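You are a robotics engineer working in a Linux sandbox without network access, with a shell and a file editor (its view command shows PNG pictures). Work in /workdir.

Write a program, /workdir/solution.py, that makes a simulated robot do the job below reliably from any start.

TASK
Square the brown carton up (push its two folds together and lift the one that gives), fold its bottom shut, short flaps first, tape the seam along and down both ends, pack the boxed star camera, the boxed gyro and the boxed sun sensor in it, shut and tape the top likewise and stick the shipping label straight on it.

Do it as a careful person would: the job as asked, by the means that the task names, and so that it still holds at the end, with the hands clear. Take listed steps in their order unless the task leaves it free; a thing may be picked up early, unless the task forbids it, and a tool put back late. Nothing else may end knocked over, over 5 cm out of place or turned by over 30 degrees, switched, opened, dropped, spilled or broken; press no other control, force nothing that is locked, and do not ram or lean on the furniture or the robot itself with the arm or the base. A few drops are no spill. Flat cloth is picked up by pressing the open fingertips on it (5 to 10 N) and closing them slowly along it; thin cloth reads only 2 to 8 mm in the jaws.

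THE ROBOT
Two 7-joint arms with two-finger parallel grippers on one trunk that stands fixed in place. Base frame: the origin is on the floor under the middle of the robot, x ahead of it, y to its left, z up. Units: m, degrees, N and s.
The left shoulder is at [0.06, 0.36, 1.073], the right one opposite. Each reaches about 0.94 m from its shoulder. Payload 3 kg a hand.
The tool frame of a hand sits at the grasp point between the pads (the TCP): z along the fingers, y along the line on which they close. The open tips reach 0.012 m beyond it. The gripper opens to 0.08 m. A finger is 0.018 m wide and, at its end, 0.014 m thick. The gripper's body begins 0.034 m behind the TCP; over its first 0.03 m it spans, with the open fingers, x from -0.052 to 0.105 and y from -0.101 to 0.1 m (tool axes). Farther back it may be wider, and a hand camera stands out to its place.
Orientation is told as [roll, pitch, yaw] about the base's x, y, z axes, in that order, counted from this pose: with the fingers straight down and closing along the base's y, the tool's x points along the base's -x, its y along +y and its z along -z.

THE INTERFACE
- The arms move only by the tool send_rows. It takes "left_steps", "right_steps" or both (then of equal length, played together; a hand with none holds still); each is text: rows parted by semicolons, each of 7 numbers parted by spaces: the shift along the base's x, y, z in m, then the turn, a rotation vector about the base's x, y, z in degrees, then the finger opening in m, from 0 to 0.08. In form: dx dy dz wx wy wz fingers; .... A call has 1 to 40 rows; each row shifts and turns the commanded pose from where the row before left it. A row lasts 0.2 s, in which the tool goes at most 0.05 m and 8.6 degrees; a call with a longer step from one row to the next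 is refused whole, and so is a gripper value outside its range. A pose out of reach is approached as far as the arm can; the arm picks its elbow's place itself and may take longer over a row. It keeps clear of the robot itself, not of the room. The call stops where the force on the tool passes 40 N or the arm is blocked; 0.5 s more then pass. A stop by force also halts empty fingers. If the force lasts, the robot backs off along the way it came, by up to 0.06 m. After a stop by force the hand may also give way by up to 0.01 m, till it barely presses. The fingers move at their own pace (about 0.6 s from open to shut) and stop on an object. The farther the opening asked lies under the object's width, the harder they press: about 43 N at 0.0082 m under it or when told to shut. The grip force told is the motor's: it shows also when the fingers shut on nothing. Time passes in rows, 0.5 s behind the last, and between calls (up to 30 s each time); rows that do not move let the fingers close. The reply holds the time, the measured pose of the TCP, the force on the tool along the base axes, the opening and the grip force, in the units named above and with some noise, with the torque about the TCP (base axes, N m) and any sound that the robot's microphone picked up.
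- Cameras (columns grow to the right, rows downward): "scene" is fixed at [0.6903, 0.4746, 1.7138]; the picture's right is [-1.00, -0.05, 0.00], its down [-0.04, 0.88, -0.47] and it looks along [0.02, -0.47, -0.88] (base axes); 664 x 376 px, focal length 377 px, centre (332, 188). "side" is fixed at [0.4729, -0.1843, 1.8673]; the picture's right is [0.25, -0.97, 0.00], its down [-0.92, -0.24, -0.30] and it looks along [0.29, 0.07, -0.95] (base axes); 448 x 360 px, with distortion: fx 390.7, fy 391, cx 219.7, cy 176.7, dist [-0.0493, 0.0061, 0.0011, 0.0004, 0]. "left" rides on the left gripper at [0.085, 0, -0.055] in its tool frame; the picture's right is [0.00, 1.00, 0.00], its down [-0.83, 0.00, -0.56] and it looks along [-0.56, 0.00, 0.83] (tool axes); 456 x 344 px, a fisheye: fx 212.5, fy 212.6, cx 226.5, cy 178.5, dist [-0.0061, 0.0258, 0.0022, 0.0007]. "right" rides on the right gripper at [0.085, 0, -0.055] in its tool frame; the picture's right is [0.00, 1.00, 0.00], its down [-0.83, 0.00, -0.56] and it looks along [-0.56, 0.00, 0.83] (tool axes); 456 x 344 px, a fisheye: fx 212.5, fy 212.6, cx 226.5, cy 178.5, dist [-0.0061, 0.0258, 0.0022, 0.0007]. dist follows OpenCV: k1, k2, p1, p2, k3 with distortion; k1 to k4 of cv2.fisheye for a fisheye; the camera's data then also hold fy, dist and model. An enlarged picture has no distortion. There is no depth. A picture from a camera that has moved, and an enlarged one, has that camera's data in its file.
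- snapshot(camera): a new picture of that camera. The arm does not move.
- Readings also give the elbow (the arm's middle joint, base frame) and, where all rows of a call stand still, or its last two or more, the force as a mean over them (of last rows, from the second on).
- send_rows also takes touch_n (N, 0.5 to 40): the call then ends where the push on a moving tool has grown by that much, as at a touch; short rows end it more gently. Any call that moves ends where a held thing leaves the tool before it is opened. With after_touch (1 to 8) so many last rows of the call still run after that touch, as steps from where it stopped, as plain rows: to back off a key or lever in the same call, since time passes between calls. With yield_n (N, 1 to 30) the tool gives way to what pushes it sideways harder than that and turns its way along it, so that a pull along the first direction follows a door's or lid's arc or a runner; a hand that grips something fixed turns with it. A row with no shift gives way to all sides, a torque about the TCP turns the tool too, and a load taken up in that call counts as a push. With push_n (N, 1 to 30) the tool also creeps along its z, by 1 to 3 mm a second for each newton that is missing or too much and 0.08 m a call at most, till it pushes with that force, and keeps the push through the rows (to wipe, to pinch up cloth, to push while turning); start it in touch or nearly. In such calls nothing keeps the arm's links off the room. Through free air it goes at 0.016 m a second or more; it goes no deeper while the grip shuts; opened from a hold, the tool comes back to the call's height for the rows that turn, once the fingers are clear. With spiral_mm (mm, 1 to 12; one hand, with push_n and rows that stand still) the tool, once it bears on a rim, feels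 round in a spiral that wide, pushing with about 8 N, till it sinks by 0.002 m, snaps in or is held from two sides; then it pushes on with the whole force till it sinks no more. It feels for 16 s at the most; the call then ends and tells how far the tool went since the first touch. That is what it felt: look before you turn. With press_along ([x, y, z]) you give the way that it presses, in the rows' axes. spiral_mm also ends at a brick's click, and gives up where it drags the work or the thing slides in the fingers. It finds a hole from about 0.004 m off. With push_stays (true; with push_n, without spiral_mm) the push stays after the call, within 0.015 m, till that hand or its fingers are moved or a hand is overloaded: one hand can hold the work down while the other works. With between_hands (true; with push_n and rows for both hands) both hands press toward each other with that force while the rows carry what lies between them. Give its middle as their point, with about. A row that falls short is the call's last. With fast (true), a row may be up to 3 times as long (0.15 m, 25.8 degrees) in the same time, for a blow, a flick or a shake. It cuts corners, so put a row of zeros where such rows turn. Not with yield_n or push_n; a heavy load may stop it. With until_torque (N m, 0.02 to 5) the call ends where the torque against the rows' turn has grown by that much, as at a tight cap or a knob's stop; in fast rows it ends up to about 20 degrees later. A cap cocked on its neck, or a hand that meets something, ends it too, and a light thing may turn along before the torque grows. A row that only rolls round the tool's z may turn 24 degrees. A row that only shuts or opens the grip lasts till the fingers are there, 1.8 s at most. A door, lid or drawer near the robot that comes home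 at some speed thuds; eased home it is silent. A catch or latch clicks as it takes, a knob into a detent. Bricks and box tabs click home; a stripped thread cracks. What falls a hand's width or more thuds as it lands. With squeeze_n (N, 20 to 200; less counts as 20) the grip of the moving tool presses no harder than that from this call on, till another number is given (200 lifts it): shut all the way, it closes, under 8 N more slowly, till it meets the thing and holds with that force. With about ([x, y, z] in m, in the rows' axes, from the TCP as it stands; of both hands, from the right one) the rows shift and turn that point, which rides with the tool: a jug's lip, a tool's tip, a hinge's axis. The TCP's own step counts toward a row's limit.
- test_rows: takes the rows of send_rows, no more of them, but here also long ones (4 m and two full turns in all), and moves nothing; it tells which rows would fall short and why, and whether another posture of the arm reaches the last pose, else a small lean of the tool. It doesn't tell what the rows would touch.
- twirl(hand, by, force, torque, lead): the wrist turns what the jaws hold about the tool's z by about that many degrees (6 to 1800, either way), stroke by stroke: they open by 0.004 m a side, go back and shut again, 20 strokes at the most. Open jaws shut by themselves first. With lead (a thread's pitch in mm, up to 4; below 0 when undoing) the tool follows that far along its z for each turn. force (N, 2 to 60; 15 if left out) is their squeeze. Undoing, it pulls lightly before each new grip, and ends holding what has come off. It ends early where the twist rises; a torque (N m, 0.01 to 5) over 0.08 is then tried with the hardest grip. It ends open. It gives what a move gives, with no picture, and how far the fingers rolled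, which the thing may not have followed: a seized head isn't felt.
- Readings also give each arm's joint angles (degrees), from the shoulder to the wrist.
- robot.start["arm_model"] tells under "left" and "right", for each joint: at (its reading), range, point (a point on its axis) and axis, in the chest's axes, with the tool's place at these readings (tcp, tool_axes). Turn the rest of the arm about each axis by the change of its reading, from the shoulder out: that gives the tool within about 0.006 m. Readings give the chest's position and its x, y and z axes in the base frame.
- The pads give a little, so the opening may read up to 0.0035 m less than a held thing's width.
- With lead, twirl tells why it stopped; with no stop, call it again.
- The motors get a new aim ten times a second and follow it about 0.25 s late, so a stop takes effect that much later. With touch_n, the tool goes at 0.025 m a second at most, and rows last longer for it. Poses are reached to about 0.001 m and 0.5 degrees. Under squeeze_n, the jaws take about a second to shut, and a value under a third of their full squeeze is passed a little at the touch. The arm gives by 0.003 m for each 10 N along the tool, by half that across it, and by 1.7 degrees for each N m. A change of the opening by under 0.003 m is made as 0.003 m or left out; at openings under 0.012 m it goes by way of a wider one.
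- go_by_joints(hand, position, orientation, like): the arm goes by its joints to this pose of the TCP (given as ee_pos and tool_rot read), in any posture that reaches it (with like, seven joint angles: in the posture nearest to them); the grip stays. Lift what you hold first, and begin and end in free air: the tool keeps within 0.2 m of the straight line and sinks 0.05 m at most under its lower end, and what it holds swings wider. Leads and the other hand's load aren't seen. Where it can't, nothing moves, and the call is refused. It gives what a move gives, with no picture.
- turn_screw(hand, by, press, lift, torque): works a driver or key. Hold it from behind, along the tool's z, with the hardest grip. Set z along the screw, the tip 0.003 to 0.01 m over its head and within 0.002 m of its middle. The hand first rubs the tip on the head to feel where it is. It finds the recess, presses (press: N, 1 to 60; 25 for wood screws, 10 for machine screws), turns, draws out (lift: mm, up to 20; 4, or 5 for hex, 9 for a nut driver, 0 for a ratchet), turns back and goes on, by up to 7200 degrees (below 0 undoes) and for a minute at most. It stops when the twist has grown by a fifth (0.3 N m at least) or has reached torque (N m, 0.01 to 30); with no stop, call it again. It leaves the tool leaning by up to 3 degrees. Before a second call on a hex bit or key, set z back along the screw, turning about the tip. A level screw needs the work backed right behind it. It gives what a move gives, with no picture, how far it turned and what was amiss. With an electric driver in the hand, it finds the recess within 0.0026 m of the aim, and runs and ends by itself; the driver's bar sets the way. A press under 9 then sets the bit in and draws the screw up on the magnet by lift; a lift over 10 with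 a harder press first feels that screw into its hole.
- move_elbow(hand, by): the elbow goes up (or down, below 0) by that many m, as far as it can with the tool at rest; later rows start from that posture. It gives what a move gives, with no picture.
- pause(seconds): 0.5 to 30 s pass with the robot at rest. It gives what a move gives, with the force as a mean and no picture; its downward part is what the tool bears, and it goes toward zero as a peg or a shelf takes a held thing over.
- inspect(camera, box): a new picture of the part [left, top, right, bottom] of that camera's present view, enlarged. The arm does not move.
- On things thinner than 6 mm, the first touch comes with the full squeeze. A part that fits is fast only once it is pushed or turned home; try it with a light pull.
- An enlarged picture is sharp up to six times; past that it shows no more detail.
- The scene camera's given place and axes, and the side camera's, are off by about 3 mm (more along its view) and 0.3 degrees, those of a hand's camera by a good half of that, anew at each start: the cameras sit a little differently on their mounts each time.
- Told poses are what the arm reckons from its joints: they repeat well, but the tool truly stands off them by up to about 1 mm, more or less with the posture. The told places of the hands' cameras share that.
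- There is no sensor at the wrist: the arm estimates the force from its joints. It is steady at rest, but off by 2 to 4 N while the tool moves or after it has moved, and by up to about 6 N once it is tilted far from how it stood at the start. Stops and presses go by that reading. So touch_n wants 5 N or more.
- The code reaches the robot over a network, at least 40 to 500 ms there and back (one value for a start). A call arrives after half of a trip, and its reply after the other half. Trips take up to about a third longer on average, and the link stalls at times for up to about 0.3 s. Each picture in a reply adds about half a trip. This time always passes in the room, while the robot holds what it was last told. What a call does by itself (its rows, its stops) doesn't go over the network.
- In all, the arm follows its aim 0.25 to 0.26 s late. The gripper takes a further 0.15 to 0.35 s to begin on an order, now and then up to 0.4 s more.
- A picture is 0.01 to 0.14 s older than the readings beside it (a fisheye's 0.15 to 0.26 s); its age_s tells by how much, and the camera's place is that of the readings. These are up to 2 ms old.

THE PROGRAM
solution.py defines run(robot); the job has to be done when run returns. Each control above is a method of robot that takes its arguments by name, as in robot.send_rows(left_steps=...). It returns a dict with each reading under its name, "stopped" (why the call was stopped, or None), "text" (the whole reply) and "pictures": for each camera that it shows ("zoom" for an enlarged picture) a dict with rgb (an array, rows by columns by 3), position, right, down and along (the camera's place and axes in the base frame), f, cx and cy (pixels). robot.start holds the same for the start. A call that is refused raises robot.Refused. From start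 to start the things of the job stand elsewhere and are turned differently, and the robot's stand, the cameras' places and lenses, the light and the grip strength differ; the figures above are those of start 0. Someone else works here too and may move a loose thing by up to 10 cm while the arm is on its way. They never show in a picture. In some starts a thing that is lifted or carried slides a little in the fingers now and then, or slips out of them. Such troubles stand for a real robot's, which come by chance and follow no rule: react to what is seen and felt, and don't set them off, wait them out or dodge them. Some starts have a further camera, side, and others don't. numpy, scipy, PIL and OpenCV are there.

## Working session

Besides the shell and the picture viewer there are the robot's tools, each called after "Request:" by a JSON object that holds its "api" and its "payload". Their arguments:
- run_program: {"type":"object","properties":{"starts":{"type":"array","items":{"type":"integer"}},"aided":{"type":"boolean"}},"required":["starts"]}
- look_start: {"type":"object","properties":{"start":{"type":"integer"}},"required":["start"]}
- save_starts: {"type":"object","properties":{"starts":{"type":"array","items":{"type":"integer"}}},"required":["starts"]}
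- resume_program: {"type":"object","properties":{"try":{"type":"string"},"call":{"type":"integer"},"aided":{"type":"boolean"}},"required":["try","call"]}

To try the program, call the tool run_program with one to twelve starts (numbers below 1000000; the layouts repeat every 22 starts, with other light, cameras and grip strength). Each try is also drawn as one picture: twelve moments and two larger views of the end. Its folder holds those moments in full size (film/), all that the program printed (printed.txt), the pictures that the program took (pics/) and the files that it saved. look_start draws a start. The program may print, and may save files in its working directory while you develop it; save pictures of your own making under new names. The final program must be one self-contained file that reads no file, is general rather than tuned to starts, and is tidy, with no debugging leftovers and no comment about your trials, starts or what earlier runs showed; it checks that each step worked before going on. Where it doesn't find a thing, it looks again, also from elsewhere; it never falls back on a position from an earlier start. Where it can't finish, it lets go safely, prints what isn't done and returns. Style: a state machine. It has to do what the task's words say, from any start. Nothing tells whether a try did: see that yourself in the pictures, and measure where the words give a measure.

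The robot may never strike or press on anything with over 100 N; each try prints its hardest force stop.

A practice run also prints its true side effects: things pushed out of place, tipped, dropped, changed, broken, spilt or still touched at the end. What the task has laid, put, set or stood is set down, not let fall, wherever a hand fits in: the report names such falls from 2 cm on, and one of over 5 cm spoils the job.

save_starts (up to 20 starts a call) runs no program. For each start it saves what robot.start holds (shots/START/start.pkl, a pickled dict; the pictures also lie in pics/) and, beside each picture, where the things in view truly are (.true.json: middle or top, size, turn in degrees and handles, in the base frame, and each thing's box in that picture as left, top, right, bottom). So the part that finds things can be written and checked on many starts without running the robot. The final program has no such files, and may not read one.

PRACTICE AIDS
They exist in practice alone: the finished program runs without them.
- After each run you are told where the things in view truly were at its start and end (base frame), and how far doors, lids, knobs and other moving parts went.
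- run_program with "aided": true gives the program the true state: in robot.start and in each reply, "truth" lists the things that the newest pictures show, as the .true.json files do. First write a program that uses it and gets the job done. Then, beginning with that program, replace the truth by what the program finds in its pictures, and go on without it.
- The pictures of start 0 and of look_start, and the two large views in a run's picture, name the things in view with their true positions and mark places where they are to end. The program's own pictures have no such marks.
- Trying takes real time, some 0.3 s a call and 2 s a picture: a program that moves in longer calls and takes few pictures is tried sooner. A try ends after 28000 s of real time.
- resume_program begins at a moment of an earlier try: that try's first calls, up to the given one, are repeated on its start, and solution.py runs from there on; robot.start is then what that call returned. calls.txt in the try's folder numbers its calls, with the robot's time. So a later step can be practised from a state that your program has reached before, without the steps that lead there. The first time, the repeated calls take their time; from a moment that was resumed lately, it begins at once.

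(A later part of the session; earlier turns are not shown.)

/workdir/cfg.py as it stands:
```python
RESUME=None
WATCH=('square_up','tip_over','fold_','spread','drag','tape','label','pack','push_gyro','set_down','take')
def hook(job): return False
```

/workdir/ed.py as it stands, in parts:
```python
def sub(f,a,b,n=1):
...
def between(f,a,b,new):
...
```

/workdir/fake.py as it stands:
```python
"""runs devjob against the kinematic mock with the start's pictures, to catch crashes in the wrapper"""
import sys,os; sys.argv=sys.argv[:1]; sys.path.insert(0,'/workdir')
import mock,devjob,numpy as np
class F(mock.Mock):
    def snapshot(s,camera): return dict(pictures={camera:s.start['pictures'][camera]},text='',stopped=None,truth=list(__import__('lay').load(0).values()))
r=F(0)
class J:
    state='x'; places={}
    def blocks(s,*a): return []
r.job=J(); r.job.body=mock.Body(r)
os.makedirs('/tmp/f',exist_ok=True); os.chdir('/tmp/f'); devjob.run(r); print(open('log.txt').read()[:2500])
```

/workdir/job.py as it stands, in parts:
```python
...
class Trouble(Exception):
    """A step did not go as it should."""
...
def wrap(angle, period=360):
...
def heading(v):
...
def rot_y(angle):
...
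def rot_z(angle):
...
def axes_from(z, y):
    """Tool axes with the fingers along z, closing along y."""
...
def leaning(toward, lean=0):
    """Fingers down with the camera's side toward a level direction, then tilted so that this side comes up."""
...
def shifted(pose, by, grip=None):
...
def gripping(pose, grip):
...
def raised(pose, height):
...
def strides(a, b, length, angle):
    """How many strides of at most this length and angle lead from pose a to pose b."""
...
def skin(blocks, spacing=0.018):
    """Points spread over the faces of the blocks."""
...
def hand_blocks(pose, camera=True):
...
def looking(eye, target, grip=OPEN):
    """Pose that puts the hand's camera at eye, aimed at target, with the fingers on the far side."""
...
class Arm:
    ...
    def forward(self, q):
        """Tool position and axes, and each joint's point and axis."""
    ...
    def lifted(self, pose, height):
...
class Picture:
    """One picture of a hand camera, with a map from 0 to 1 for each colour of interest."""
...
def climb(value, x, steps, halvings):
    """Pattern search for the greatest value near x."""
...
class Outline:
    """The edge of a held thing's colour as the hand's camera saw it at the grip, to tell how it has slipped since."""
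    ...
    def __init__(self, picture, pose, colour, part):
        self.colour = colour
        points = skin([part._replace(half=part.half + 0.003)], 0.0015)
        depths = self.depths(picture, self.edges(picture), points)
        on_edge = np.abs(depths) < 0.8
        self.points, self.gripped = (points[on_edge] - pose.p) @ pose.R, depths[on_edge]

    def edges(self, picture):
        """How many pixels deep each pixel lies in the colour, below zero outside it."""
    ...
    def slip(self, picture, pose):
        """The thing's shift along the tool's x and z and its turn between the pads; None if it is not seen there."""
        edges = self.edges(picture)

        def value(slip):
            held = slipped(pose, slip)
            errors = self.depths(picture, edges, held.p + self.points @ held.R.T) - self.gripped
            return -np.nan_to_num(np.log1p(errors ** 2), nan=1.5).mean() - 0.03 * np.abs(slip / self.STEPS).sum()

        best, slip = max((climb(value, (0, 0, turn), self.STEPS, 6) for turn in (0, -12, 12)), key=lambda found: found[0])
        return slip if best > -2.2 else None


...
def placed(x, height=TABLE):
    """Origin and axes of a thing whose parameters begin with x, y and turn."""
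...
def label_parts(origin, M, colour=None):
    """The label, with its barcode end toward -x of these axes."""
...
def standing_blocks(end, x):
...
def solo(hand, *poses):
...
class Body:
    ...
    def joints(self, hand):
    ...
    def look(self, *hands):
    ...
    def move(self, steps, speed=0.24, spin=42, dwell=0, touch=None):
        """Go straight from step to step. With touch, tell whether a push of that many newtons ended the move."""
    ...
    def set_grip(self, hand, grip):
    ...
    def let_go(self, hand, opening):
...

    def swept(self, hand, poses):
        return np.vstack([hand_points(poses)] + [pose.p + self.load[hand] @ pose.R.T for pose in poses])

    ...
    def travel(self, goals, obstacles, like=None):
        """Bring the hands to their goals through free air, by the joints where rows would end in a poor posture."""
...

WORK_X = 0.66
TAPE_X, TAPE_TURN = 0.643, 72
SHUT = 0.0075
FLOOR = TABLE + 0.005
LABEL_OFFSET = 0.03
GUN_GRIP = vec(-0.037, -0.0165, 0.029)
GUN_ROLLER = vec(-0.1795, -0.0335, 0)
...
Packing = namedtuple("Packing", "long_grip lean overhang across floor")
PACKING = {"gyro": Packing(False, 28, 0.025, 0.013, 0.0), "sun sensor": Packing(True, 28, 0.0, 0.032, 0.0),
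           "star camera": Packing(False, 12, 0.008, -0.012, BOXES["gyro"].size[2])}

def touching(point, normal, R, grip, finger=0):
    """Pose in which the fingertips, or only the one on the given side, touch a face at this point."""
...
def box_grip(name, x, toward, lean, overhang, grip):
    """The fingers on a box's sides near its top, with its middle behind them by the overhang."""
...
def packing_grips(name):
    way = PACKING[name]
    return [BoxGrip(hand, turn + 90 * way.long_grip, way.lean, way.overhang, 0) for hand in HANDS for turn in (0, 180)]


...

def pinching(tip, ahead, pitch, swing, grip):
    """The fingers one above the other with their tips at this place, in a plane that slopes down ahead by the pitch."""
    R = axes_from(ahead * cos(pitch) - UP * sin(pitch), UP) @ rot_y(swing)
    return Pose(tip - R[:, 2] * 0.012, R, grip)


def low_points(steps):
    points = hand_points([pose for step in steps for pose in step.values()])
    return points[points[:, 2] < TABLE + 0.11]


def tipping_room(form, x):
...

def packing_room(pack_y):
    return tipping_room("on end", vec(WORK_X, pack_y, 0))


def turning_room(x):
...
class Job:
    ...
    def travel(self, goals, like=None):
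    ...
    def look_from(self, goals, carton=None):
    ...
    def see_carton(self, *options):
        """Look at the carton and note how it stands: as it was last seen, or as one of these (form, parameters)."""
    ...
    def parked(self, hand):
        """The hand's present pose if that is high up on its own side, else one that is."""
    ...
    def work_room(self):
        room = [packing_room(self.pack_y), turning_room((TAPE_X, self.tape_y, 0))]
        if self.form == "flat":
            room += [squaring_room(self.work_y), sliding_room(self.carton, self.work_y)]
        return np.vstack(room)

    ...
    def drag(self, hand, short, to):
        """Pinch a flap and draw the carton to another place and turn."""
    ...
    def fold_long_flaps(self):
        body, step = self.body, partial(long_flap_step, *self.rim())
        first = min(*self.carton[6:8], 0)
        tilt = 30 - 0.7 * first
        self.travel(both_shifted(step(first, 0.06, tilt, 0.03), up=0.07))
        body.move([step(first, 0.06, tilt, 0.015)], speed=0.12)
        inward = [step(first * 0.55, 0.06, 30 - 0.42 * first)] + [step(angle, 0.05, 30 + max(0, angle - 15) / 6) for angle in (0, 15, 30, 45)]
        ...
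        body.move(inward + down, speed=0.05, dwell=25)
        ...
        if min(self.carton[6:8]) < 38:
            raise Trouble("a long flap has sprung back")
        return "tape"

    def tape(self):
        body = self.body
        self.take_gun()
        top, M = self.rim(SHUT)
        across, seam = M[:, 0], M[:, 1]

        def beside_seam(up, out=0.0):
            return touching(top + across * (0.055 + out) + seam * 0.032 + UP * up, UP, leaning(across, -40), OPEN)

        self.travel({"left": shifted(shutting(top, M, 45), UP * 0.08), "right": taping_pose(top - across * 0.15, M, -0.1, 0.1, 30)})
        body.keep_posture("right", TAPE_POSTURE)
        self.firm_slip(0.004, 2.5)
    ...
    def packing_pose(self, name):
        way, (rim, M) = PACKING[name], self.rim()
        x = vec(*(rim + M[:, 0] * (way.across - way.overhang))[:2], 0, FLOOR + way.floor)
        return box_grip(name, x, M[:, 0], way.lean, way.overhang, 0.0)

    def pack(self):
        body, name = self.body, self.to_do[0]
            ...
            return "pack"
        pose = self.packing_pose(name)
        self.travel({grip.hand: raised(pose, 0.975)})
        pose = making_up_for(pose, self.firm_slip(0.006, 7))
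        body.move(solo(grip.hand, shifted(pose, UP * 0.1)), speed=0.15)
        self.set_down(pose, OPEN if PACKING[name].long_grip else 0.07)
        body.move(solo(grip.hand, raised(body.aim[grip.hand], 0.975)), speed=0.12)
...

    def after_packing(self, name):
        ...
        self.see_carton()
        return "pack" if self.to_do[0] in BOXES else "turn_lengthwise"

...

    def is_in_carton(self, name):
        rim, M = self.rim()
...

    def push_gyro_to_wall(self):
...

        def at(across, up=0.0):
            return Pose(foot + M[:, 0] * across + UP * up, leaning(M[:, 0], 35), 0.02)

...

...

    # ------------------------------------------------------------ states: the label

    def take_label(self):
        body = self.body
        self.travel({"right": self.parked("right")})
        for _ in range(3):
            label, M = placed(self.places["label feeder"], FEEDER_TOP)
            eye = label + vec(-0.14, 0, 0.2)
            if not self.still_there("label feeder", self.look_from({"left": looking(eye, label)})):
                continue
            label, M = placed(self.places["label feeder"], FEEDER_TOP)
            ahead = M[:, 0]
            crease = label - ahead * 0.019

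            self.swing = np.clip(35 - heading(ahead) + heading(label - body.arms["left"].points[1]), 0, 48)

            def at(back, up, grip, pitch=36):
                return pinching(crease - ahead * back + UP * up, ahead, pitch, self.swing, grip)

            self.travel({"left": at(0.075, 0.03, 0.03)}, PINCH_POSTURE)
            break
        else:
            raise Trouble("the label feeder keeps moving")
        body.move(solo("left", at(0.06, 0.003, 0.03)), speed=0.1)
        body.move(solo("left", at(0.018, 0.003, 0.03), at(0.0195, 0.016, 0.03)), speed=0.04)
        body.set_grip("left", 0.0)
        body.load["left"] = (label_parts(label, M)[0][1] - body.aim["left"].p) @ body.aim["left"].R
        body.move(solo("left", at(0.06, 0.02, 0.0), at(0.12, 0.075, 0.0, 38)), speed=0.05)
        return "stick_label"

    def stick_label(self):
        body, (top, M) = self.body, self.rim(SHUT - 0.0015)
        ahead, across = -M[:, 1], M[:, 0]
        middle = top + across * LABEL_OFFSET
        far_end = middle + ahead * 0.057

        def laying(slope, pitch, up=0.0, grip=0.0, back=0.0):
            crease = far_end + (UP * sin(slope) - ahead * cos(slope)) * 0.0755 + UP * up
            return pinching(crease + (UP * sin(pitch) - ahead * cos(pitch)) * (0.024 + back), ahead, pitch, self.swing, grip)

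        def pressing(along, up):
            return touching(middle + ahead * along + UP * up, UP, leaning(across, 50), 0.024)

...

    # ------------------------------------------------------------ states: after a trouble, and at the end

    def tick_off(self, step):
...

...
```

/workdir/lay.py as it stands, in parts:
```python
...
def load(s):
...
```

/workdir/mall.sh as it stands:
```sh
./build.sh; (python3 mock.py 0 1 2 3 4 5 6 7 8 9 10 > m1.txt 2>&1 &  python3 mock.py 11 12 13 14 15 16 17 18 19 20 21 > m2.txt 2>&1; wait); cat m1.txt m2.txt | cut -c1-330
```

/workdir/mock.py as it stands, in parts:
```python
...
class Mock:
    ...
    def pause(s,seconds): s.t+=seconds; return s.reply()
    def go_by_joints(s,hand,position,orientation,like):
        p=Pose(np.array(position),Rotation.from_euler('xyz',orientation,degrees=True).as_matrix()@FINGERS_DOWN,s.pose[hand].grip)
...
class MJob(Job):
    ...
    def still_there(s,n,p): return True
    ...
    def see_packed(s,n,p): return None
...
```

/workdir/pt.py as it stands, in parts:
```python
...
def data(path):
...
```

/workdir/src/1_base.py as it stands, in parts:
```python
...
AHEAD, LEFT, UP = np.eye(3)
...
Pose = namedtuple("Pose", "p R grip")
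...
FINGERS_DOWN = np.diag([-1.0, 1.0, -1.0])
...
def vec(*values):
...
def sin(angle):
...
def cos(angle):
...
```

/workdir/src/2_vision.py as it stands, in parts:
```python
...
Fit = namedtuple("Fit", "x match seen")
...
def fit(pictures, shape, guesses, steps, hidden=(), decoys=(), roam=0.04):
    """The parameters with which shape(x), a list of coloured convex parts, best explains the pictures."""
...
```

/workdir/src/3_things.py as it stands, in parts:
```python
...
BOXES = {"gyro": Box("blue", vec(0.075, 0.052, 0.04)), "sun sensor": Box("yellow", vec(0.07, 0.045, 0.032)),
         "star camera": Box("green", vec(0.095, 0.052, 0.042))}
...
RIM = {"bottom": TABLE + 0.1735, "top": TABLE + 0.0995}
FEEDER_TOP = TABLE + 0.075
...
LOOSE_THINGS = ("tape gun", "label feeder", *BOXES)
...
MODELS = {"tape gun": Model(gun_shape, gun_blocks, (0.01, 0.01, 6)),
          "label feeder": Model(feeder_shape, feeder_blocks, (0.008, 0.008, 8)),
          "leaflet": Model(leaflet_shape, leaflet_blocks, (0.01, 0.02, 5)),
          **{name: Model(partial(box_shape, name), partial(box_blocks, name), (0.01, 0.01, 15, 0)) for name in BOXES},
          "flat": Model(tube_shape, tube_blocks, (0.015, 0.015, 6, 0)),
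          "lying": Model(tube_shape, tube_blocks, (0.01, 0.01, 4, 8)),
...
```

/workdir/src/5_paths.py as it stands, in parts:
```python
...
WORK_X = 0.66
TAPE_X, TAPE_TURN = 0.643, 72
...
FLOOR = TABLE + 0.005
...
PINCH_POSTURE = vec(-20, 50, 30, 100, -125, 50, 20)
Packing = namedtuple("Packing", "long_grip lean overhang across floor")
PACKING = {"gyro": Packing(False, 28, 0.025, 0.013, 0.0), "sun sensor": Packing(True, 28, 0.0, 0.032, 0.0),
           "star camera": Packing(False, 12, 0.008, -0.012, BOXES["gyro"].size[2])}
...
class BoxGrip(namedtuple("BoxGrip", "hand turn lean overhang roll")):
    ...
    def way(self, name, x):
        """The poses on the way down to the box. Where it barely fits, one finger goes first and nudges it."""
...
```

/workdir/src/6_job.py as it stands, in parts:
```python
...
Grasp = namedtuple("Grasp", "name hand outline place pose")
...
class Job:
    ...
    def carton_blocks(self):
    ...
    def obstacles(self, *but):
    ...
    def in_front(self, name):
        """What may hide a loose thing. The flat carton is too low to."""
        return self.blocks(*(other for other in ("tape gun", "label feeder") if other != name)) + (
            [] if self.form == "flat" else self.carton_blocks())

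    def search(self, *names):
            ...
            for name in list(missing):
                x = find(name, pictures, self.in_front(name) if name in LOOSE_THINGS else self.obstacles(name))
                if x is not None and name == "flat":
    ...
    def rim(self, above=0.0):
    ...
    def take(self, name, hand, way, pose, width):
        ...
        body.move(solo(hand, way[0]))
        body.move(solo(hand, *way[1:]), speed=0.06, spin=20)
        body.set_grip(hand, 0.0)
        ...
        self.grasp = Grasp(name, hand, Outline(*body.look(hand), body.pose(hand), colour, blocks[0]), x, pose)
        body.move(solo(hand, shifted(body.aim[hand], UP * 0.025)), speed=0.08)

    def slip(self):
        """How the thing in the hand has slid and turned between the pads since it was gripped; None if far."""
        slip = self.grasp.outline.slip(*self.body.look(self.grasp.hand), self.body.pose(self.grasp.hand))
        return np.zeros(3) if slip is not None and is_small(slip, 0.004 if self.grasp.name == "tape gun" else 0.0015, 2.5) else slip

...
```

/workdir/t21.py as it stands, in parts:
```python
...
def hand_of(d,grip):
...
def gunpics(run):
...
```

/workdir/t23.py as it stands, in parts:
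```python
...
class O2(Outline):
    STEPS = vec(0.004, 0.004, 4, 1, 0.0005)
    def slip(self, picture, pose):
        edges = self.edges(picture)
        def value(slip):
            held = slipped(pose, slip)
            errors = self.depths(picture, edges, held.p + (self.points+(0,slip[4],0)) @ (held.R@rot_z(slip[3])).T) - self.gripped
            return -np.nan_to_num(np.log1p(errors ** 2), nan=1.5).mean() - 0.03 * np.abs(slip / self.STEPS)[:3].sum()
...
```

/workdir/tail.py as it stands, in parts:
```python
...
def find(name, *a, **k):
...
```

```bash
cd /workdir && cat > t24.py <<'EOF'
from t21 import *
for run in ('048_start2','048_start0'):
    p0=Picture(data(f'runs/{run}/pics/003_right'),[])
    for k,f,h in gunpics(run):
        if k!='grip': continue
        P=Picture(data(f),hand_blocks(h,camera=False),p0.white)
        turn=heading(-h.R[:,0]); o=h.p-rot_z(turn)@GUN_GRIP; x=vec(o[0],o[1],turn)
        out=[]
        for d in (0,0.02,-0.03):
            g=x+(d,0,0)
            F=fit([P],gun_shape,[g],MODELS['tape gun'].steps); out.append(f"{(F.x-g).round(4)} {F.match:.2f} {F.seen:.2f}")
        print(run,f[-9:-6],*out,sep=' | ')
# boxes: grip pictures
import glob
for run in ('048_start2','048_start0','048_start4','048_start17'):
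  for hand,k0 in (('left','002'),('right','003')):
    p0=Picture(data(f'runs/{run}/pics/{k0}_{hand}'),[])
    for f in sorted(glob.glob(f'runs/{run}/pics/*_{hand}.json')):
        h=hand_of(json.load(open(f)),0.055)
        if h.p[2]<0.79 and abs(h.p[2]-0.769)>0.0012:
            P=Picture(data(f[:-5]),hand_blocks(h,camera=False),p0.white)
            name=max(BOXES,key=lambda n:P.maps[BOXES[n].colour].sum())
            t=heading(h.R[:,0])
            F=max((fit([P],MODELS[name].shape,[(h.p[0]-o*cos(t),h.p[1]-o*sin(t),t+a,TABLE)],MODELS[name].steps) for a in (0,90) for o in (0,0.025,-0.025)),key=lambda F:F.match)
            print(run,f[-14:-5],name,h.p.round(3),round(t),'rel',((F.x[:2]-h.p[:2])@rot_z(t)[:2,:2]).round(4),round(wrap(F.x[2]-t,90),1),round(F.match,2),round(F.seen,2))
EOF
python3 t24.py
```

```text
048_start2 | 028 | [0.0034 0.0002 0.    ] 0.96 0.89 | [-0.0166  0.0003  0.0938] 0.96 0.89 | [0.0342 0.0003 0.    ] 0.96 0.89
048_start2 | 110 | [0.0069 0.     0.    ] 0.97 0.88 | [-0.0131  0.      0.    ] 0.97 0.88 | [0.0362 0.0002 0.    ] 0.97 0.88
048_start2 | 141 | [0.0066 0.0003 0.0937] 0.97 0.88 | [-0.0125  0.0002  0.    ] 0.96 0.88 | [0.0364 0.0002 0.    ] 0.97 0.88
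048_start2 | 171 | [0.0059 0.0002 0.    ] 0.96 0.89 | [-0.0125  0.0006  0.0938] 0.97 0.88 | [0.0378 0.0006 0.    ] 0.97 0.88
048_start2 | 202 | [0.0077 0.0003 0.    ] 0.97 0.88 | [-0.0136  0.0002  0.    ] 0.96 0.88 | [0.0361 0.0002 0.    ] 0.96 0.89
048_start2 | 222 | [0.0062 0.     0.    ] 0.97 0.87 | [-0.0139  0.      0.    ] 0.97 0.87 | [0.0219 0.0011 0.    ] 0.96 0.89
048_start2 | 591 | [0.0062 0.0002 0.    ] 0.97 0.87 | [-0.0134  0.0002  0.    ] 0.97 0.87 | [0.0194 0.0013 0.    ] 0.96 0.89
048_start2 | 620 | [0.0058 0.0003 0.    ] 0.97 0.88 | [-0.0139  0.0002  0.    ] 0.97 0.88 | [0.0328 0.0006 0.    ] 0.97 0.87
048_start2 | 648 | [0.0061 0.0002 0.    ] 0.97 0.87 | [-0.0142  0.      0.    ] 0.97 0.87 | [0.0344 0.0003 0.    ] 0.97 0.87
048_start2 | 675 | [0.0059 0.0003 0.    ] 0.97 0.87 | [-0.0144  0.0002  0.    ] 0.97 0.87 | [0.0337 0.0006 0.    ] 0.97 0.87
048_start0 | 046 | [ 0.0094 -0.0005  0.    ] 0.97 0.87 | [-0.0106 -0.0005  0.    ] 0.97 0.87 | [ 0.0375 -0.0005  0.    ] 0.97 0.88
048_start0 | 128 | [0.0123 0.0003 0.    ] 0.97 0.88 | [-0.0092  0.      0.    ] 0.97 0.88 | [0.0406 0.0002 0.    ] 0.97 0.88
048_start0 | 160 | [0.0119 0.     0.    ] 0.97 0.88 | [-0.0078  0.      0.    ] 0.97 0.88 | [0.0423 0.0002 0.    ] 0.97 0.88
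048_start0 | 504 | [0.0095 0.0002 0.    ] 0.97 0.89 | [-0.0094  0.0003  0.    ] 0.97 0.88 | [0.0405 0.0005 0.    ] 0.97 0.88
048_start2 /304_left gyro [0.64  0.387 0.774] 155 rel [-0.0288  0.0015] 1.4 1.0 0.51
048_start2 /332_left sun sensor [0.775 0.29  0.767] 99 rel [-0.0021  0.0013] 0.5 1.0 0.59
048_start2 /362_left sun sensor [0.773 0.289 0.766] 99 rel [-0.0011  0.0014] 0.0 1.0 0.6
048_start2 /393_left sun sensor [0.771 0.289 0.766] 98 rel [-0.0027  0.0012] 0.5 1.0 0.57
048_start2 /423_left sun sensor [0.77  0.287 0.766] 99 rel [-0.0015  0.0015] 0.2 1.0 0.59
048_start2 /453_left sun sensor [0.768 0.287 0.765] 100 rel [-0.0027  0.0011] 0.0 1.0 0.57
048_start2 /487_left sun sensor [0.747 0.214 0.766] -83 rel [-0.0018  0.0013] 0.0 0.98 0.56
048_start2 /513_left sun sensor [0.763 0.221 0.766] -89 rel [-0.0031  0.0023] -1.9 0.98 0.54
048_start2 012_right star camera [ 0.775 -0.422  0.777] -143 rel [-0.0003 -0.0008] -1.4 0.98 0.84
048_start2 028_right star camera [ 0.73  -0.281  0.77 ] -172 rel [-0.1297 -0.0922] 37.5 0.0 0.0
048_start2 171_right star camera [ 0.768 -0.327  0.77 ] -178 rel [-0.0896 -0.0942] -42.9 0.0 0.0
048_start2 222_right star camera [ 0.765 -0.308  0.771] 174 rel [-0.0971 -0.0806] 0.0 0.0 0.0
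048_start2 535_right star camera [ 0.653 -0.449  0.777] -135 rel [-0.0088 -0.0022] 0.5 0.99 0.75
048_start2 591_right gyro [ 0.764 -0.305  0.771] 175 rel [-0.1129 -0.0831] -15.0 0.0 0.0
048_start2 648_right gyro [ 0.764 -0.298  0.77 ] 176 rel [-0.0988 -0.0972] 33.7 0.0 0.0
048_start2 675_right gyro [ 0.767 -0.296  0.77 ] 176 rel [-0.0992 -0.0871] -15.0 0.0 0.0
048_start0 /012_left gyro [0.612 0.321 0.774] 175 rel [-0.0007  0.002 ] -1.9 0.96 0.79
048_start0 /030_left sun sensor [0.602 0.221 0.766] -179 rel [-0.0014  0.0012] 0.5 0.95 0.62
048_start0 /243_left gyro [0.555 0.372 0.774] 180 rel [-0.0263  0.0012] 0.7 1.0 0.52
048_start0 /272_left sun sensor [0.7   0.478 0.766] 179 rel [-0.0011  0.0014] 0.5 1.0 0.59
048_start0 /302_left sun sensor [0.7   0.476 0.765] 179 rel [-0.0004  0.0012] 0.7 1.0 0.6
048_start0 /333_left sun sensor [0.699 0.473 0.765] 179 rel [-0.0005  0.0009] -0.2 1.0 0.6
048_start0 /364_left sun sensor [0.698 0.471 0.766] 179 rel [-0.0008  0.0009] 0.5 1.0 0.59
048_start0 /394_left sun sensor [0.698 0.469 0.766] 179 rel [-0.0005  0.0009] 0.7 1.0 0.6
048_start0 /425_left sun sensor [0.697 0.466 0.767] 179 rel [-0.0011  0.001 ] -0.2 1.0 0.59
048_start0 128_right star camera [ 0.733 -0.394  0.77 ] -179 rel [-0.1168 -0.0902] -30.0 0.0 0.0
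048_start0 445_right star camera [ 0.801 -0.558  0.777] -22 rel [-0.0078 -0.0008] -0.5 0.99 0.76
048_start0 504_right sun sensor [ 0.729 -0.391  0.771] -178 rel [-0.0888 -0.0862] 0.0 0.0 0.0
048_start17 012_right gyro [ 0.912 -0.144  0.774] 30 rel [0.0139 0.0003] 0.0 0.98 0.68
```

```bash
cd /workdir && cp -r src src_bak2 && cat > e1.py <<'EOF'
from ed import *
# ---- outline relative to the camera
sub('2','''        self.colour = colour
        points = skin(''','''        self.colour = colour
        self.tool = Pose((pose.p - picture.eye) @ picture.axes, picture.axes.T @ pose.R, 0)
        points = skin(''')
sub('2','''    def slip(self, picture, pose):
''','''    def slip(self, picture):
''')
sub('2','''        edges = self.edges(picture)

        def value(slip):''','''        edges = self.edges(picture)
        pose = Pose(picture.eye + picture.axes @ self.tool.p, picture.axes @ self.tool.R, 0)

        def value(slip):''')
sub('2','''        best, slip = max((climb(value, (0, 0, turn), self.STEPS, 6) for turn in (0, -12, 12)), key=lambda found: found[0])
''','''        guesses = itertools.product((0,), (0, -0.006, 0.006), (0, -6, 6, -15, 15))
        best, slip = max((climb(value, guess, self.STEPS, 6) for guess in guesses), key=lambda found: found[0])
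''')
sub('6','''        slip = self.grasp.outline.slip(*self.body.look(self.grasp.hand), self.body.pose(self.grasp.hand))
''','''        slip = self.grasp.outline.slip(*self.body.look(self.grasp.hand))
''')
# ---- search
sub('6','''self.in_front(name) if name in LOOSE_THINGS else self.obstacles(name))''','''self.in_front(name))''')
sub('6','''        """What may hide a loose thing. The flat carton is too low to."""
        return self.blocks(*(other for other in ("tape gun", "label feeder") if other != name)) + (
            [] if self.form == "flat" else self.carton_blocks())
''','''        """What may hide a thing. The flat carton is too low to hide a loose one."""
        others = ("tape gun", "label feeder") if name in LOOSE_THINGS else LOOSE_THINGS
        hiding = self.blocks(*(other for other in others if other != name))
        return hiding + (self.carton_blocks() if self.form != "flat" or name == "leaflet" else [])
''')
# ---- take
between('6','''        body.move(solo(hand, *way[1:]), speed=0.06, spin=20)''','''        body.move(solo(hand, shifted(body.aim[hand], UP * 0.025)), speed=0.08)''','''        if body.move(solo(hand, *way[1:]), speed=0.06, spin=20, touch=10):
            raise Trouble(f"the fingers have met something on their way to the {name}")
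        body.set_grip(hand, 0.0)
        picture, = body.look(hand)
        x, model = self.places[name], MODELS[name]
        seen = fit([picture], model.shape, [x], model.steps)
        astray = np.linalg.norm(seen.x[:2] - x[:2]) > (0.02 if name == "tape gun" else 0.01)
        if abs(body.pose(hand).grip - width) > 0.005 or seen.match < 0.7 or astray:
            raise Trouble(f"the fingers missed the {name}")
        blocks, colour = model.blocks(self.places.pop(name)), model.shape(x)[0][0]
        body.load[hand] = (skin(blocks, 0.03) - pose.p) @ pose.R
        self.grasp = Grasp(name, hand, Outline(picture, body.pose(hand), colour, blocks[0]), x, pose)
''')
EOF
cat ed.py; python3 e1.py; sed -n '/def take(self/,/def slip/p' src/6_job.py
```

```text
def sub(f,a,b,n=1):
    f={'1':'src/1_base.py','2':'src/2_vision.py','3':'src/3_things.py','4':'src/4_body.py','5':'src/5_paths.py','6':'src/6_job.py'}.get(f,f)
    s=open(f).read(); assert s.count(a)>=1,(f,a); assert n==0 or s.count(a)==n,(f,a,s.count(a)); open(f,'w').write(s.replace(a,b))
def between(f,a,b,new):
    f={'1':'src/1_base.py','2':'src/2_vision.py','3':'src/3_things.py','4':'src/4_body.py','5':'src/5_paths.py','6':'src/6_job.py'}.get(f,f)
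    s=open(f).read(); assert s.count(a)==1,(a,s.count(a)); i=s.index(a); j=s.index(b,i+1); open(f,'w').write(s[:i]+new+s[j:])
    def take(self, name, hand, way, pose, width):
        """Come down on a thing by this way, grip it and lift it a little. It is then held as if gripped at the pose."""
        body = self.body
        body.move(solo(hand, way[0]))
        if body.move(solo(hand, *way[1:]), speed=0.06, spin=20, touch=10):
            raise Trouble(f"the fingers have met something on their way to the {name}")
        body.set_grip(hand, 0.0)
        picture, = body.look(hand)
        x, model = self.places[name], MODELS[name]
        seen = fit([picture], model.shape, [x], model.steps)
        astray = np.linalg.norm(seen.x[:2] - x[:2]) > (0.02 if name == "tape gun" else 0.01)
        if abs(body.pose(hand).grip - width) > 0.005 or seen.match < 0.7 or astray:
            raise Trouble(f"the fingers missed the {name}")
        blocks, colour = model.blocks(self.places.pop(name)), model.shape(x)[0][0]
        body.load[hand] = (skin(blocks, 0.03) - pose.p) @ pose.R
        self.grasp = Grasp(name, hand, Outline(picture, body.pose(hand), colour, blocks[0]), x, pose)
        body.move(solo(hand, shifted(body.aim[hand], UP * 0.025)), speed=0.08)

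    def slip(self):
```

```bash
cd /workdir && cat > e2.py <<'EOF'
from ed import *
sub('6','(0.02 if name == "tape gun" else 0.01)','(0.03 if name == "tape gun" else 0.012)')
between('4','    def go_by_joints(','    def swept(','''    def go_by_joints(self, hand, pose, like, splits=3):
        """Go to the pose in a posture like this one; in two legs where the tool would dip or the robot finds no way."""
        arm = self.arms[hand]
        postures = np.linspace(self.joints(hand), like, 13)
        heights = [arm.forward(q)[0][2] for q in postures]
        level = min(heights[0], heights[-1])
        if splits < 2 or min(heights) > level - 0.03:
            try:
                return self.swing_to(hand, pose, like)
            except self.robot.Refused:
                if not splits:
                    raise
        self.go_by_joints(hand, arm.lifted(Pose(*arm.forward(postures[6])[:2], 0), level), postures[6], splits - 1)
        self.go_by_joints(hand, pose, like, splits - 1)

    def swing_to(self, hand, pose, like):
        angles = Rotation.from_matrix(pose.R @ FINGERS_DOWN).as_euler("xyz", degrees=True)
        reply = self.robot.go_by_joints(hand=hand, position=pose.p.tolist(), orientation=angles.tolist(),
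                                        like=[float(a) for a in like])
        self.readings.update(reply)
        arrived = not reply["stopped"] and strides(self.pose(hand), pose, 0.004, 2) == 1
        self.aim[hand] = gripping(pose if arrived else self.pose(hand), self.aim[hand].grip)
        if reply["stopped"]:
            raise Trouble(reply["stopped"])

''')
# ---- packing lengthwise
sub('5','''WORK_X = 0.66
''','''WORK_X = 0.66
PACKING_PLACE = vec(0.625, 0, 0)
''')
sub('5','''def packing_room(pack_y):
    return tipping_room("on end", vec(WORK_X, pack_y, 0))
''','''def upending_room(upend_y):
    return tipping_room("on end", vec(WORK_X, upend_y, 0))
''')
sub('6','pack_y','upend_y',0)
sub('6','packing_room','upending_room',0)
sub('6','''turning_room((TAPE_X, self.tape_y, 0))]''','''turning_room((TAPE_X, self.tape_y, 0)), turning_room(PACKING_PLACE)]''')
sub('6','''standing_blocks("top", vec(WORK_X, self.upend_y, 90, 0, 0, 0, -35, -35))''','''standing_blocks("top", vec(*PACKING_PLACE, 0, 0, 0, -35, -35))''')
between('6','''            raise Trouble("a long flap has sprung back")
        return "pack"''','''    def pack(self):''','''            raise Trouble("a long flap has sprung back")
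        return "turn_for_packing"

    # ------------------------------------------------------------ states: packing

    def turn_for_packing(self):
        self.drag("left", True, PACKING_PLACE)
        return "pack"

    def packed_place(self, name):
        way, (rim, M) = PACKING[name], self.rim()
        return vec(*(rim + M[:, 0] * way.across)[:2], self.carton[2] + 90 * way.long_grip, FLOOR + way.floor)

''')
sub('6','''        pose = self.packing_pose(name)
''','''        way = PACKING[name]
        pose = box_grip(name, self.packed_place(name), -self.rim()[1][:, 0], way.lean, way.overhang, 0.0)
''')
sub('6','OPEN if PACKING[name].long_grip else 0.07','OPEN if way.long_grip else 0.07')
sub('6','else "turn_lengthwise"','else "fold_short_flaps"')
between('6','''        way, (rim, M) = PACKING[name], self.rim()
        guess =''','''    def is_in_carton''','''        if find(name, pictures, near=[self.packed_place(name)]) is None:
            raise Trouble(f"the {name} is not seen in the carton")

''')
sub('5','''PACKING = {"gyro": Packing(False, 28, 0.025, 0.013, 0.0), "sun sensor": Packing(True, 28, 0.0, 0.032, 0.0),
           "star camera": Packing(False, 12, 0.008, -0.012, BOXES["gyro"].size[2])}''','''PACKING = {"gyro": Packing(False, 28, 0.025, 0.012, 0.0), "sun sensor": Packing(True, 28, 0.0, -0.032, 0.0),
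           "star camera": Packing(False, 12, 0.008, 0.02, BOXES["gyro"].size[2])}''')
between('6','''        def at(across, up=0.0):''','''    # ------------------------------------------------------------ states: the label''','''        def at(back, up=0.0):
            return Pose(foot - M[:, 0] * back + UP * up, leaning(-M[:, 0], 35), 0.02)

        self.travel({"left": self.parked("left")})
        self.travel({hand: at(0.047, 0.18)})
        body.move(solo(hand, at(0.047, 0.05)), speed=0.15)
        body.move(solo(hand, at(0.047)), speed=0.06)
        body.move(solo(hand, at(0.015)), speed=0.03)
        body.move(solo(hand, at(0.03, 0.01), at(0.03, 0.18)), speed=0.12)
        self.see_packed("gyro", body.look(hand))
        self.see_carton()
        return "pack"

''')
# ---- label
sub('5','''LABEL_OFFSET = 0.03
''','''LABEL_PLACE = vec(-0.03, 0.015, 0)
LABEL_HEIGHT = RIM["top"] + 0.006
''')
between('5','def pinching(','def low_points(','''def pinching(tip, ahead, pitch, grip):
    """The fingers one above the other with their tips at this place, in a plane that slopes down ahead by the pitch.

    They come from the side within that plane, which keeps the wrist bent.
    """
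    R = axes_from(ahead * cos(pitch) - UP * sin(pitch), UP) @ rot_y(32)
    return Pose(tip - R[:, 2] * 0.012, R, grip)


def peeling(feeder, back, up, grip, pitch=36):
    """The fingers at the label's end that stands out from the feeder."""
    middle, M = placed(feeder, FEEDER_TOP)
    return pinching(middle - M[:, 0] * (0.019 + back) + UP * up, M[:, 0], pitch, grip)


def laying(x, slope, pitch, up=0.0, grip=0.0, back=0.0):
    """The hand that holds the label's near end while the rest slopes down to where it will lie at x."""
    middle, M = placed(x, LABEL_HEIGHT + up)
    ahead = M[:, 0]
    bend = middle + ahead * 0.057 + (UP * sin(slope) - ahead * cos(slope)) * 0.076
    return pinching(bend + (UP * sin(pitch) - ahead * cos(pitch)) * (0.024 + back), ahead, pitch, grip)


def pressing(x, along, up, lean=0):
    """Both fingertips over the label that lies at x."""
    middle, M = placed(x, LABEL_HEIGHT + up)
    return touching(middle + M[:, 0] * along, UP, leaning(M[:, 0], lean), 0.03)


''')
between('6','    def take_label(self):','    # ------------------------------------------------------------ states: after','''    def take_label(self):
        body, feeder = self.body, self.places["label feeder"]
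        label = placed(feeder, FEEDER_TOP)[0]
        self.travel({"right": self.parked("right")})
        if not self.still_there("label feeder", self.look_from({"left": looking(label + vec(-0.14, 0, 0.2), label)})):
            return "take_label"
        at = partial(peeling, self.places["label feeder"])
        self.travel({"left": at(0.075, 0.03, 0.03)}, PINCH_POSTURE)
        body.move(solo("left", at(0.06, 0.003, 0.03)), speed=0.1)
        body.move(solo("left", at(0.018, 0.003, 0.03), at(0.0195, 0.016, 0.03)), speed=0.04)
        body.set_grip("left", 0.0)
        body.load["left"] = (label_parts(*placed(feeder, FEEDER_TOP))[0][1] - body.aim["left"].p) @ body.aim["left"].R
        body.move(solo("left", at(0.06, 0.02, 0.0), at(0.12, 0.075, 0.0, 38)), speed=0.05)
        return "lay_label"

    def label_place(self):
        top, M = self.rim()
        return vec(*(top + M @ LABEL_PLACE)[:2], self.carton[2] - 90)

    def lay_label(self):
        """Lay the label's far end on the carton, set it straight, and hold it down while the fingers let go."""
        body, x = self.body, self.label_place()
        self.travel({"right": shifted(pressing(x, 0.07, 0.07, -35), LEFT * -0.05)})
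        body.move(solo("left", raised(body.aim["left"], laying(x, 48, 38, 0.04).p[2]), laying(x, 48, 38, 0.04)), speed=0.15)
        body.move(solo("left", laying(x, 48, 38, 0.005), laying(x, 30, 43), laying(x, 14, 48)), speed=0.03, spin=15)
        body.look("left")
        body.move(solo("right", pressing(x, 0.036, 0.03, -35)), speed=0.1)
        body.move(solo("right", pressing(x, 0.036, -0.006, -35)), speed=0.03, dwell=3)
        body.let_go("left", 0.014)
        body.move(solo("left", laying(x, 14, 48, grip=0.02, back=0.03)), speed=0.02)
        body.move(solo("left", laying(x, 14, 48, grip=0.02, back=0.08)), speed=0.08)
        body.move(solo("right", pressing(x, 0.036, 0.06, -35)), speed=0.1)
        return "press_label"

    def see_label(self):
        """Where the label lies on the carton; None if it is not there."""
        pictures = self.see_carton()
        seen = fit(pictures, lambda x: label_parts(*placed(x, LABEL_HEIGHT), "paper"), [self.label_place()], (0.005, 0.005, 4))
        return seen.x

    def press_label(self):
        body, x = self.body, self.see_label()
        if x is None:
            return "take_label"
        self.travel({"left": self.parked("left")})
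        self.travel({"right": pressing(x, 0.036, 0.04)})
        for along in (0.036, 0, -0.038):
            body.move(solo("right", pressing(x, along, 0.024)), speed=0.1)
            body.move(solo("right", pressing(x, along, -0.006)), speed=0.03, dwell=5)
            body.move(solo("right", pressing(x, along, 0.024)), speed=0.06)
        return "check_label"

    def check_label(self):
        self.label = self.see_label()
        self.tick_off("label")
        return "finish"

''')
sub('6','self.work_y = self.tape_y = self.upend_y = self.grasp = self.swing = None','self.work_y = self.tape_y = self.upend_y = self.grasp = None')
EOF
python3 e2.py; grep -n "pack_y\|swing\|stick_label\|turn_lengthwise" mock.py fake.py tail.py | head; sed -i 's/pack_y/upend_y/g' mock.py; cat mock.py | head -80
```

```text
mock.py:76:    print(n,'last',st,'y',round(j.work_y,2),round(j.tape_y,2),round(j.pack_y,2),'t',round(r.t),'cpu',round(time.time()-t0),' '.join(j.log),{k:round(v*1000) for k,v in r.minroom.items() if v<0.008})
"""kinematic mock: runs the job with ideal perception, to find bugs and reach problems"""
from pt import *
from q1 import truth_places
import traceback
class Refused(Exception): pass
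class Mock:
    Refused=Refused
    def __init__(s,n):
        s.start=pickle.load(open(f'shots/{n}/start.pkl','rb')); s.arm={h:Arm(s.start,h) for h in HANDS}
        s.q={h:np.array(s.start[h+'_joint angles'],float) for h in HANDS}; s.pose={h:pose_of(s.start,h) for h in HANDS}
        s.t=0; s.calls=0; s.joint=0; s.pics=0; s.job=None; s.worst={}; s.wq={}; s.minroom={}
    def reply(s,stopped=None):
        r=dict(stopped=stopped,text='',t=s.t); s.calls+=1
        for h in HANDS:
            p=s.pose[h]; r[h+'_ee_pos']=list(p.p); r[h+'_tool_rot']=list(Rotation.from_matrix(p.R@FINGERS_DOWN).as_euler('xyz',degrees=True))
            r[h+'_grip_width']=p.grip; r[h+'_joint angles']=list(s.q[h]); r[h+'_force']=[0,15*SIDE[h],0]
        return r
    def send_rows(s,touch_n=None,**k):
        n=0
        for h in HANDS:
            if h+'_steps' not in k: continue
            rows=[list(map(float,r.split())) for r in k[h+'_steps'].split(';')]; n=len(rows); assert n<=40
            P=[]
            for r in rows:
                assert np.linalg.norm(r[:3])<=0.05 and np.linalg.norm(r[3:6])<=8.6 and 0<=r[6]<=0.08,r
                p=s.pose[h]; s.pose[h]=Pose(p.p+r[:3],Rotation.from_rotvec(r[3:6],degrees=True).as_matrix()@p.R,r[6]); P.append(s.pose[h])
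                q=s.arm[h].inverse(s.pose[h],s.q[h],ease=1)
                if q is None: print('   !! short',s.job.state,h,s.pose[h].p,s.q[h].round()); q=s.arm[h].posture(s.pose[h]); q=s.q[h] if q is None else q
                s.q[h]=q; key=(s.job.state,h); st=s.arm[h].strain(q)
                if st>s.worst.get(key,0): s.worst[key]=st; s.wq[key]=q.round().astype(int).tolist()
            j=s.job; B=j.blocks(*[n for n in j.places if not(np.linalg.norm(j.places[n][:2]-s.pose[h].p[:2])<0.06)])
            c=clearance(j.body.swept(h,P[::2]),B)
            if VERB and c<0.005 and j.state!='take_label': print('   close',j.state,h,round(c,3),P[0].p,P[-1].p,[n for n in j.places if clearance(j.body.swept(h,P[::2]),j.blocks(n))<0.005])
            s.minroom[j.state]=min(s.minroom.get(j.state,1),c)
        s.t+=n*0.2+0.9
        if touch_n:
            if s.job.state=='tape': pass
            return s.reply('the force changed by as much as was asked')
        return s.reply()
    def pause(s,seconds): s.t+=seconds; return s.reply()
    def go_by_joints(s,hand,position,orientation,like):
        p=Pose(np.array(position),Rotation.from_euler('xyz',orientation,degrees=True).as_matrix()@FINGERS_DOWN,s.pose[hand].grip)
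        q=s.arm[hand].inverse(p,like,ease=0)
        if q is None: raise Refused('joints')
        path=np.array([s.arm[hand].forward(a)[0] for a in np.linspace(s.q[hand],q,20)]); d=path[-1]-path[0]; u=((path-path[0])@d/(d@d+1e-9)).clip(0,1)
        dev=np.linalg.norm(path-path[0]-np.outer(u,d),axis=1).max(); sink=min(path[0,2],path[-1,2])-path[:,2].min()
        if dev>0.15 or sink>0.035: print('   joints?',s.job.state,hand,s.q[hand].round(),'->',q.round(),round(dev,3),round(sink,3),'low',path[:,2].min().round(3))
        if VERB: print('   joints',s.job.state,hand,s.q[hand].round(),'->',q.round())
        s.q[hand]=q; s.pose[hand]=p; s.t+=4; s.joint+=1; return s.reply()
class MJob(Job):
    def slip(s): s.body.robot.pics+=1; return np.zeros(3)
    def search(s,*names):
        s.look_from({hand: Pose(place, FINGERS_DOWN, OPEN) for hand, place in SURVEY_PLACES[0].items()})
        s.places.update(s.P); s.carton=s.C
    def still_there(s,n,p): return True
    def fit_carton(s,p,form,x,wide=False): return x
    def see_packed(s,n,p): return None
    def take(s,name,hand,way,pose,width):
        b=s.body; op=b.pose; b.pose=lambda h: op(h)._replace(grip=width); Job.take(s,name,hand,way,pose,width); del b.pose
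        s.log.append(f'{name[:4]}:{hand[0]}{round(np.degrees(np.arcsin(pose.R[2,0])))}'+('L' if width>0.072 else '')+('R' if abs(way[-1].R[2,1])>0.1 else ''))
    def put_on_table(s,x,pose): s.log.append('(%.2f %.2f %d)'%tuple(x[:3])); Job.put_on_table(s,x,pose)
    def check_label(s): s.see_carton(); s.tick_off('label'); return 'finish'
def look(s,*h): s.robot.pics+=len(h); return [None]*len(h)
job.Outline=lambda *a: None
job.taped_shares=lambda *a: [1,1,1]
Body.look=look
VERB=len(sys.argv)==2
LEAF={0:(1.077,-.098,-11),1:(1.03,-.025,6),2:(1.01,.065,-16),3:(1.009,.11,-5),4:(1.038,.091,-11),5:(1.026,.047,-17),6:(1.087,.038,-2),7:(1.044,.109,0),8:(1.069,-.045,1),9:(1.003,-.006,-5),10:(1.091,.058,4),11:(1.09,.04,-1),12:(1.03,.08,-2),16:(1.066,-.049,-10),18:(1.057,.053,-8),20:(1.1,.027,-8),21:(1.096,-.034,1)}
for n in map(int,sys.argv[1:]):
    r=Mock(n); j=MJob(r); r.job=j; j.P=truth_places(n); j.C=j.P.pop('lying'); j.log=[]
    j.P['tape gun']=j.P.pop('gun'); j.P['label feeder']=j.P.pop('feeder'); j.P['leaflet']=vec(*LEAF.get(n,(1.1,0,0)))
    t0=time.time()
    while j.state!='done':
        st=j.state; t1=time.time(); j.step()
        if VERB: print(st,round(r.t),'cpu',round(time.time()-t1,1),{h[0]:(round(float(r.worst.get((st,h),0)),1),r.wq.get((st,h)) if r.worst.get((st,h),0)>4 else '') for h in HANDS},round(r.minroom.get(st,1),3))
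    print(n,'last',st,'y',round(j.work_y,2),round(j.tape_y,2),round(j.upend_y,2),'t',round(r.t),'cpu',round(time.time()-t0),' '.join(j.log),{k:round(v*1000) for k,v in r.minroom.items() if v<0.008})
```

```bash
cd /workdir && python3 - <<'EOF'
from ed import *
sub('mock.py',"    def check_label(s): s.see_carton(); s.tick_off('label'); return 'finish'\n","    def see_label(s): s.see_carton(); return s.label_place()\n")
sub('mock.py',"job.Outline=lambda *a: None\n","job.Outline=lambda *a: None\njob.fit=lambda p,shape,g,*a: Fit(np.array(g[0],float),1,1)\n")
sub('mock.py',"""        if touch_n:
            if s.job.state=='tape': pass
""","""        if touch_n and touch_n<10:
""")
EOF
bash mall.sh | grep -v "joints?" | cut -c1-260
```

```text
0 last finish y 0.02 -0.03 0.02 t 688 cpu 8 gyro:l0 (0.58 0.38 0) sun :l0 (0.70 0.48 270) tape:r0 (0.77 -0.38 0) tape:r0 (0.77 -0.38 0) gyro:l28 sun :l28 star:r12 tape:r0 (0.76 -0.35 -7) {'take_label': 2}
1 last finish y 0.02 0.0 0.02 t 661 cpu 7 tape:r0 (0.71 -0.36 0) tape:r0 (0.71 -0.36 0) gyro:l28 sun :l28 star:r12 tape:r0 (0.70 -0.21 4) {'pack': 6, 'take_label': 2}
2 last finish y 0.02 -0.04 0.02 t 668 cpu 7 star:r-10 (0.66 -0.45 45) tape:r0 (0.80 -0.32 0) tape:r0 (0.80 -0.32 0) gyro:l28 sun :l28 star:r12 tape:r0 (0.76 -0.26 8) {'tape': -7, 'take_label': 2}
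3 last finish y 0.02 0.0 0.02 t 674 cpu 7 star:r0 (0.66 -0.45 225) tape:r0 (0.80 -0.32 0) tape:r0 (0.80 -0.32 0) gyro:l28 sun :l28 star:r12 tape:r0 (0.81 -0.23 2) {'take_label': 2}
4 last finish y 0.02 -0.03 0.02 t 671 cpu 7 gyro:l0R (0.58 0.55 135) tape:r0 (0.71 -0.36 0) tape:r0 (0.71 -0.36 0) gyro:l28 sun :l28 star:r12 tape:r0 (0.71 -0.31 8) {'take_label': 2}
5 last finish y 0.02 -0.05 0.02 t 698 cpu 8 gyro:l0R (0.58 0.48 135) sun :l10 (0.74 0.55 225) tape:r0 (0.80 -0.38 0) tape:r0 (0.80 -0.38 0) gyro:l28 sun :l28 star:r12 tape:r0 (0.72 -0.36 6) {'tape': 5, 'take_label': 2}
6 last finish y 0.02 -0.02 0.02 t 701 cpu 7 sun :l40 (0.62 0.48 45) tape:r0 (0.80 -0.46 0) tape:r0 (0.80 -0.46 0) gyro:l28 sun :l28 star:r12 tape:r0 (0.75 -0.25 5) {'take_label': 2}
7 last finish y 0.02 -0.03 0.02 t 674 cpu 8 gyro:l-10L (0.70 0.45 225) tape:r0 (0.80 -0.32 0) tape:r0 (0.80 -0.32 0) gyro:l28 sun :l28 star:r12 tape:r0 (0.80 -0.24 27) {'take_label': 2}
8 last finish y 0.02 -0.03 0.02 t 673 cpu 7 sun :l0 (0.74 0.55 0) tape:r0 (0.80 -0.32 0) tape:r0 (0.80 -0.32 0) gyro:l28 sun :l28 star:r12 tape:r0 (0.74 -0.25 16) {'take_label': 2}
9 last finish y 0.02 0.03 0.02 t 727 cpu 8 gyro:l0 (0.66 0.41 180) sun :l-20 (0.66 0.55 180) tape:r0 (0.80 -0.48 0) star:r0 (0.58 -0.41 0) tape:r0 (0.80 -0.48 0) gyro:l28 sun :l28 star:r12 tape:r0 (0.70 -0.21 0) {'take_label': 2}
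10 last finish y 0.02 0.01 0.02 t 670 cpu 7 star:r0 (0.78 -0.55 45) tape:r0 (0.80 -0.32 0) tape:r0 (0.80 -0.32 0) gyro:l28 sun :l28 star:r12 tape:r0 (0.78 -0.21 5) {'square_up': 8, 'take_label': 2}
11 last finish y 0.02 -0.02 0.02 t 700 cpu 8 gyro:l0R (0.66 0.41 0) sun :l40 (0.66 0.55 270) tape:r0 (0.80 -0.32 0) tape:r0 (0.80 -0.32 0) gyro:l28 sun :l28 star:r12 tape:r0 (0.75 -0.25 5) {'take_label': 2}
12 last finish y 0.02 -0.03 0.02 t 678 cpu 8 gyro:l0 (0.74 0.38 0) tape:r0 (0.80 -0.32 0) tape:r0 (0.80 -0.32 0) gyro:l28 sun :l28 star:r12 tape:r0 (0.73 -0.26 5) {'take_label': 2}
13 last finish y 0.02 -0.03 0.02 t 691 cpu 8 gyro:l0R (0.70 0.45 0) sun :l0 (0.58 0.55 225) tape:r0 (0.80 -0.32 0) tape:r0 (0.80 -0.32 0) gyro:l28 sun :l28 star:r12 tape:r0 (0.78 -0.27 12) {'take_label': 2}
14 last finish y -0.05 -0.03 -0.05 t 700 cpu 8 gyro:l-10 (0.58 0.31 180) sun :r-20 (0.62 -0.52 180) tape:r0 (0.80 -0.40 0) tape:r0 (0.80 -0.40 0) gyro:l28 sun :r28 star:r12 tape:r0 (0.76 -0.34 -10) {'take_label': 2}
15 last finish y 0.02 -0.03 0.02 t 674 cpu 8 gyro:l0 (0.58 0.38 135) sun :l20 (0.66 0.48 225) tape:r0 (0.84 -0.34 -12) gyro:l28 sun :l28 star:r12 tape:r0 (0.84 -0.34 -12) {'take_label': 2}
16 last finish y 0.02 -0.01 0.02 t 690 cpu 8 gyro:l0 (0.70 0.48 0) star:r0 (0.78 -0.55 225) tape:r0 (0.80 -0.32 0) tape:r0 (0.80 -0.32 0) gyro:l28 sun :l28 star:r12 tape:r0 (0.75 -0.24 10) {'take_label': 2}
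17 last finish y 0.02 -0.03 0.02 t 712 cpu 7 gyro:r40L (0.58 -0.45 45) sun :l0 (0.78 0.34 270) tape:r0 (0.87 -0.46 -10) gyro:r28 sun :l28 star:r12 tape:r0 (0.87 -0.46 -10) {'take_label': 2}
18 last finish y 0.02 -0.03 0.02 t 655 cpu 6 tape:r0 (0.80 -0.32 0) tape:r0 (0.80 -0.32 0) gyro:l28 sun :l28 star:r12 tape:r0 (0.74 -0.27 4) {'pack': 7, 'take_label': 2}
19 last finish y 0.02 -0.03 0.02 t 722 cpu 8 gyro:l0 (0.70 0.41 0) sun :l0R (0.78 0.55 90) star:r-30 (0.78 -0.58 0) tape:r0 (0.74 -0.40 0) tape:r0 (0.74 -0.40 0) gyro:l28 sun :l28 star:r12 tape:r0 (0.74 -0.36 -4) {'make_room': 8, 'take_label': 2}
20 last finish y 0.02 0.01 0.02 t 704 cpu 7 gyro:l40 (0.58 0.58 135) tape:r0 (0.80 -0.32 0) tape:r0 (0.80 -0.32 0) gyro:l28 sun :l28 star:r12 tape:r0 (0.77 -0.21 12) {'take_label': 2}
21 last finish y 0.02 -0.02 0.02 t 684 cpu 7 sun :l40 (0.58 0.48 225) tape:r0 (0.80 -0.32 0) tape:r0 (0.80 -0.32 0) gyro:l28 sun :l28 star:r12 tape:r0 (0.80 -0.23 20) {'take_label': 2}
```

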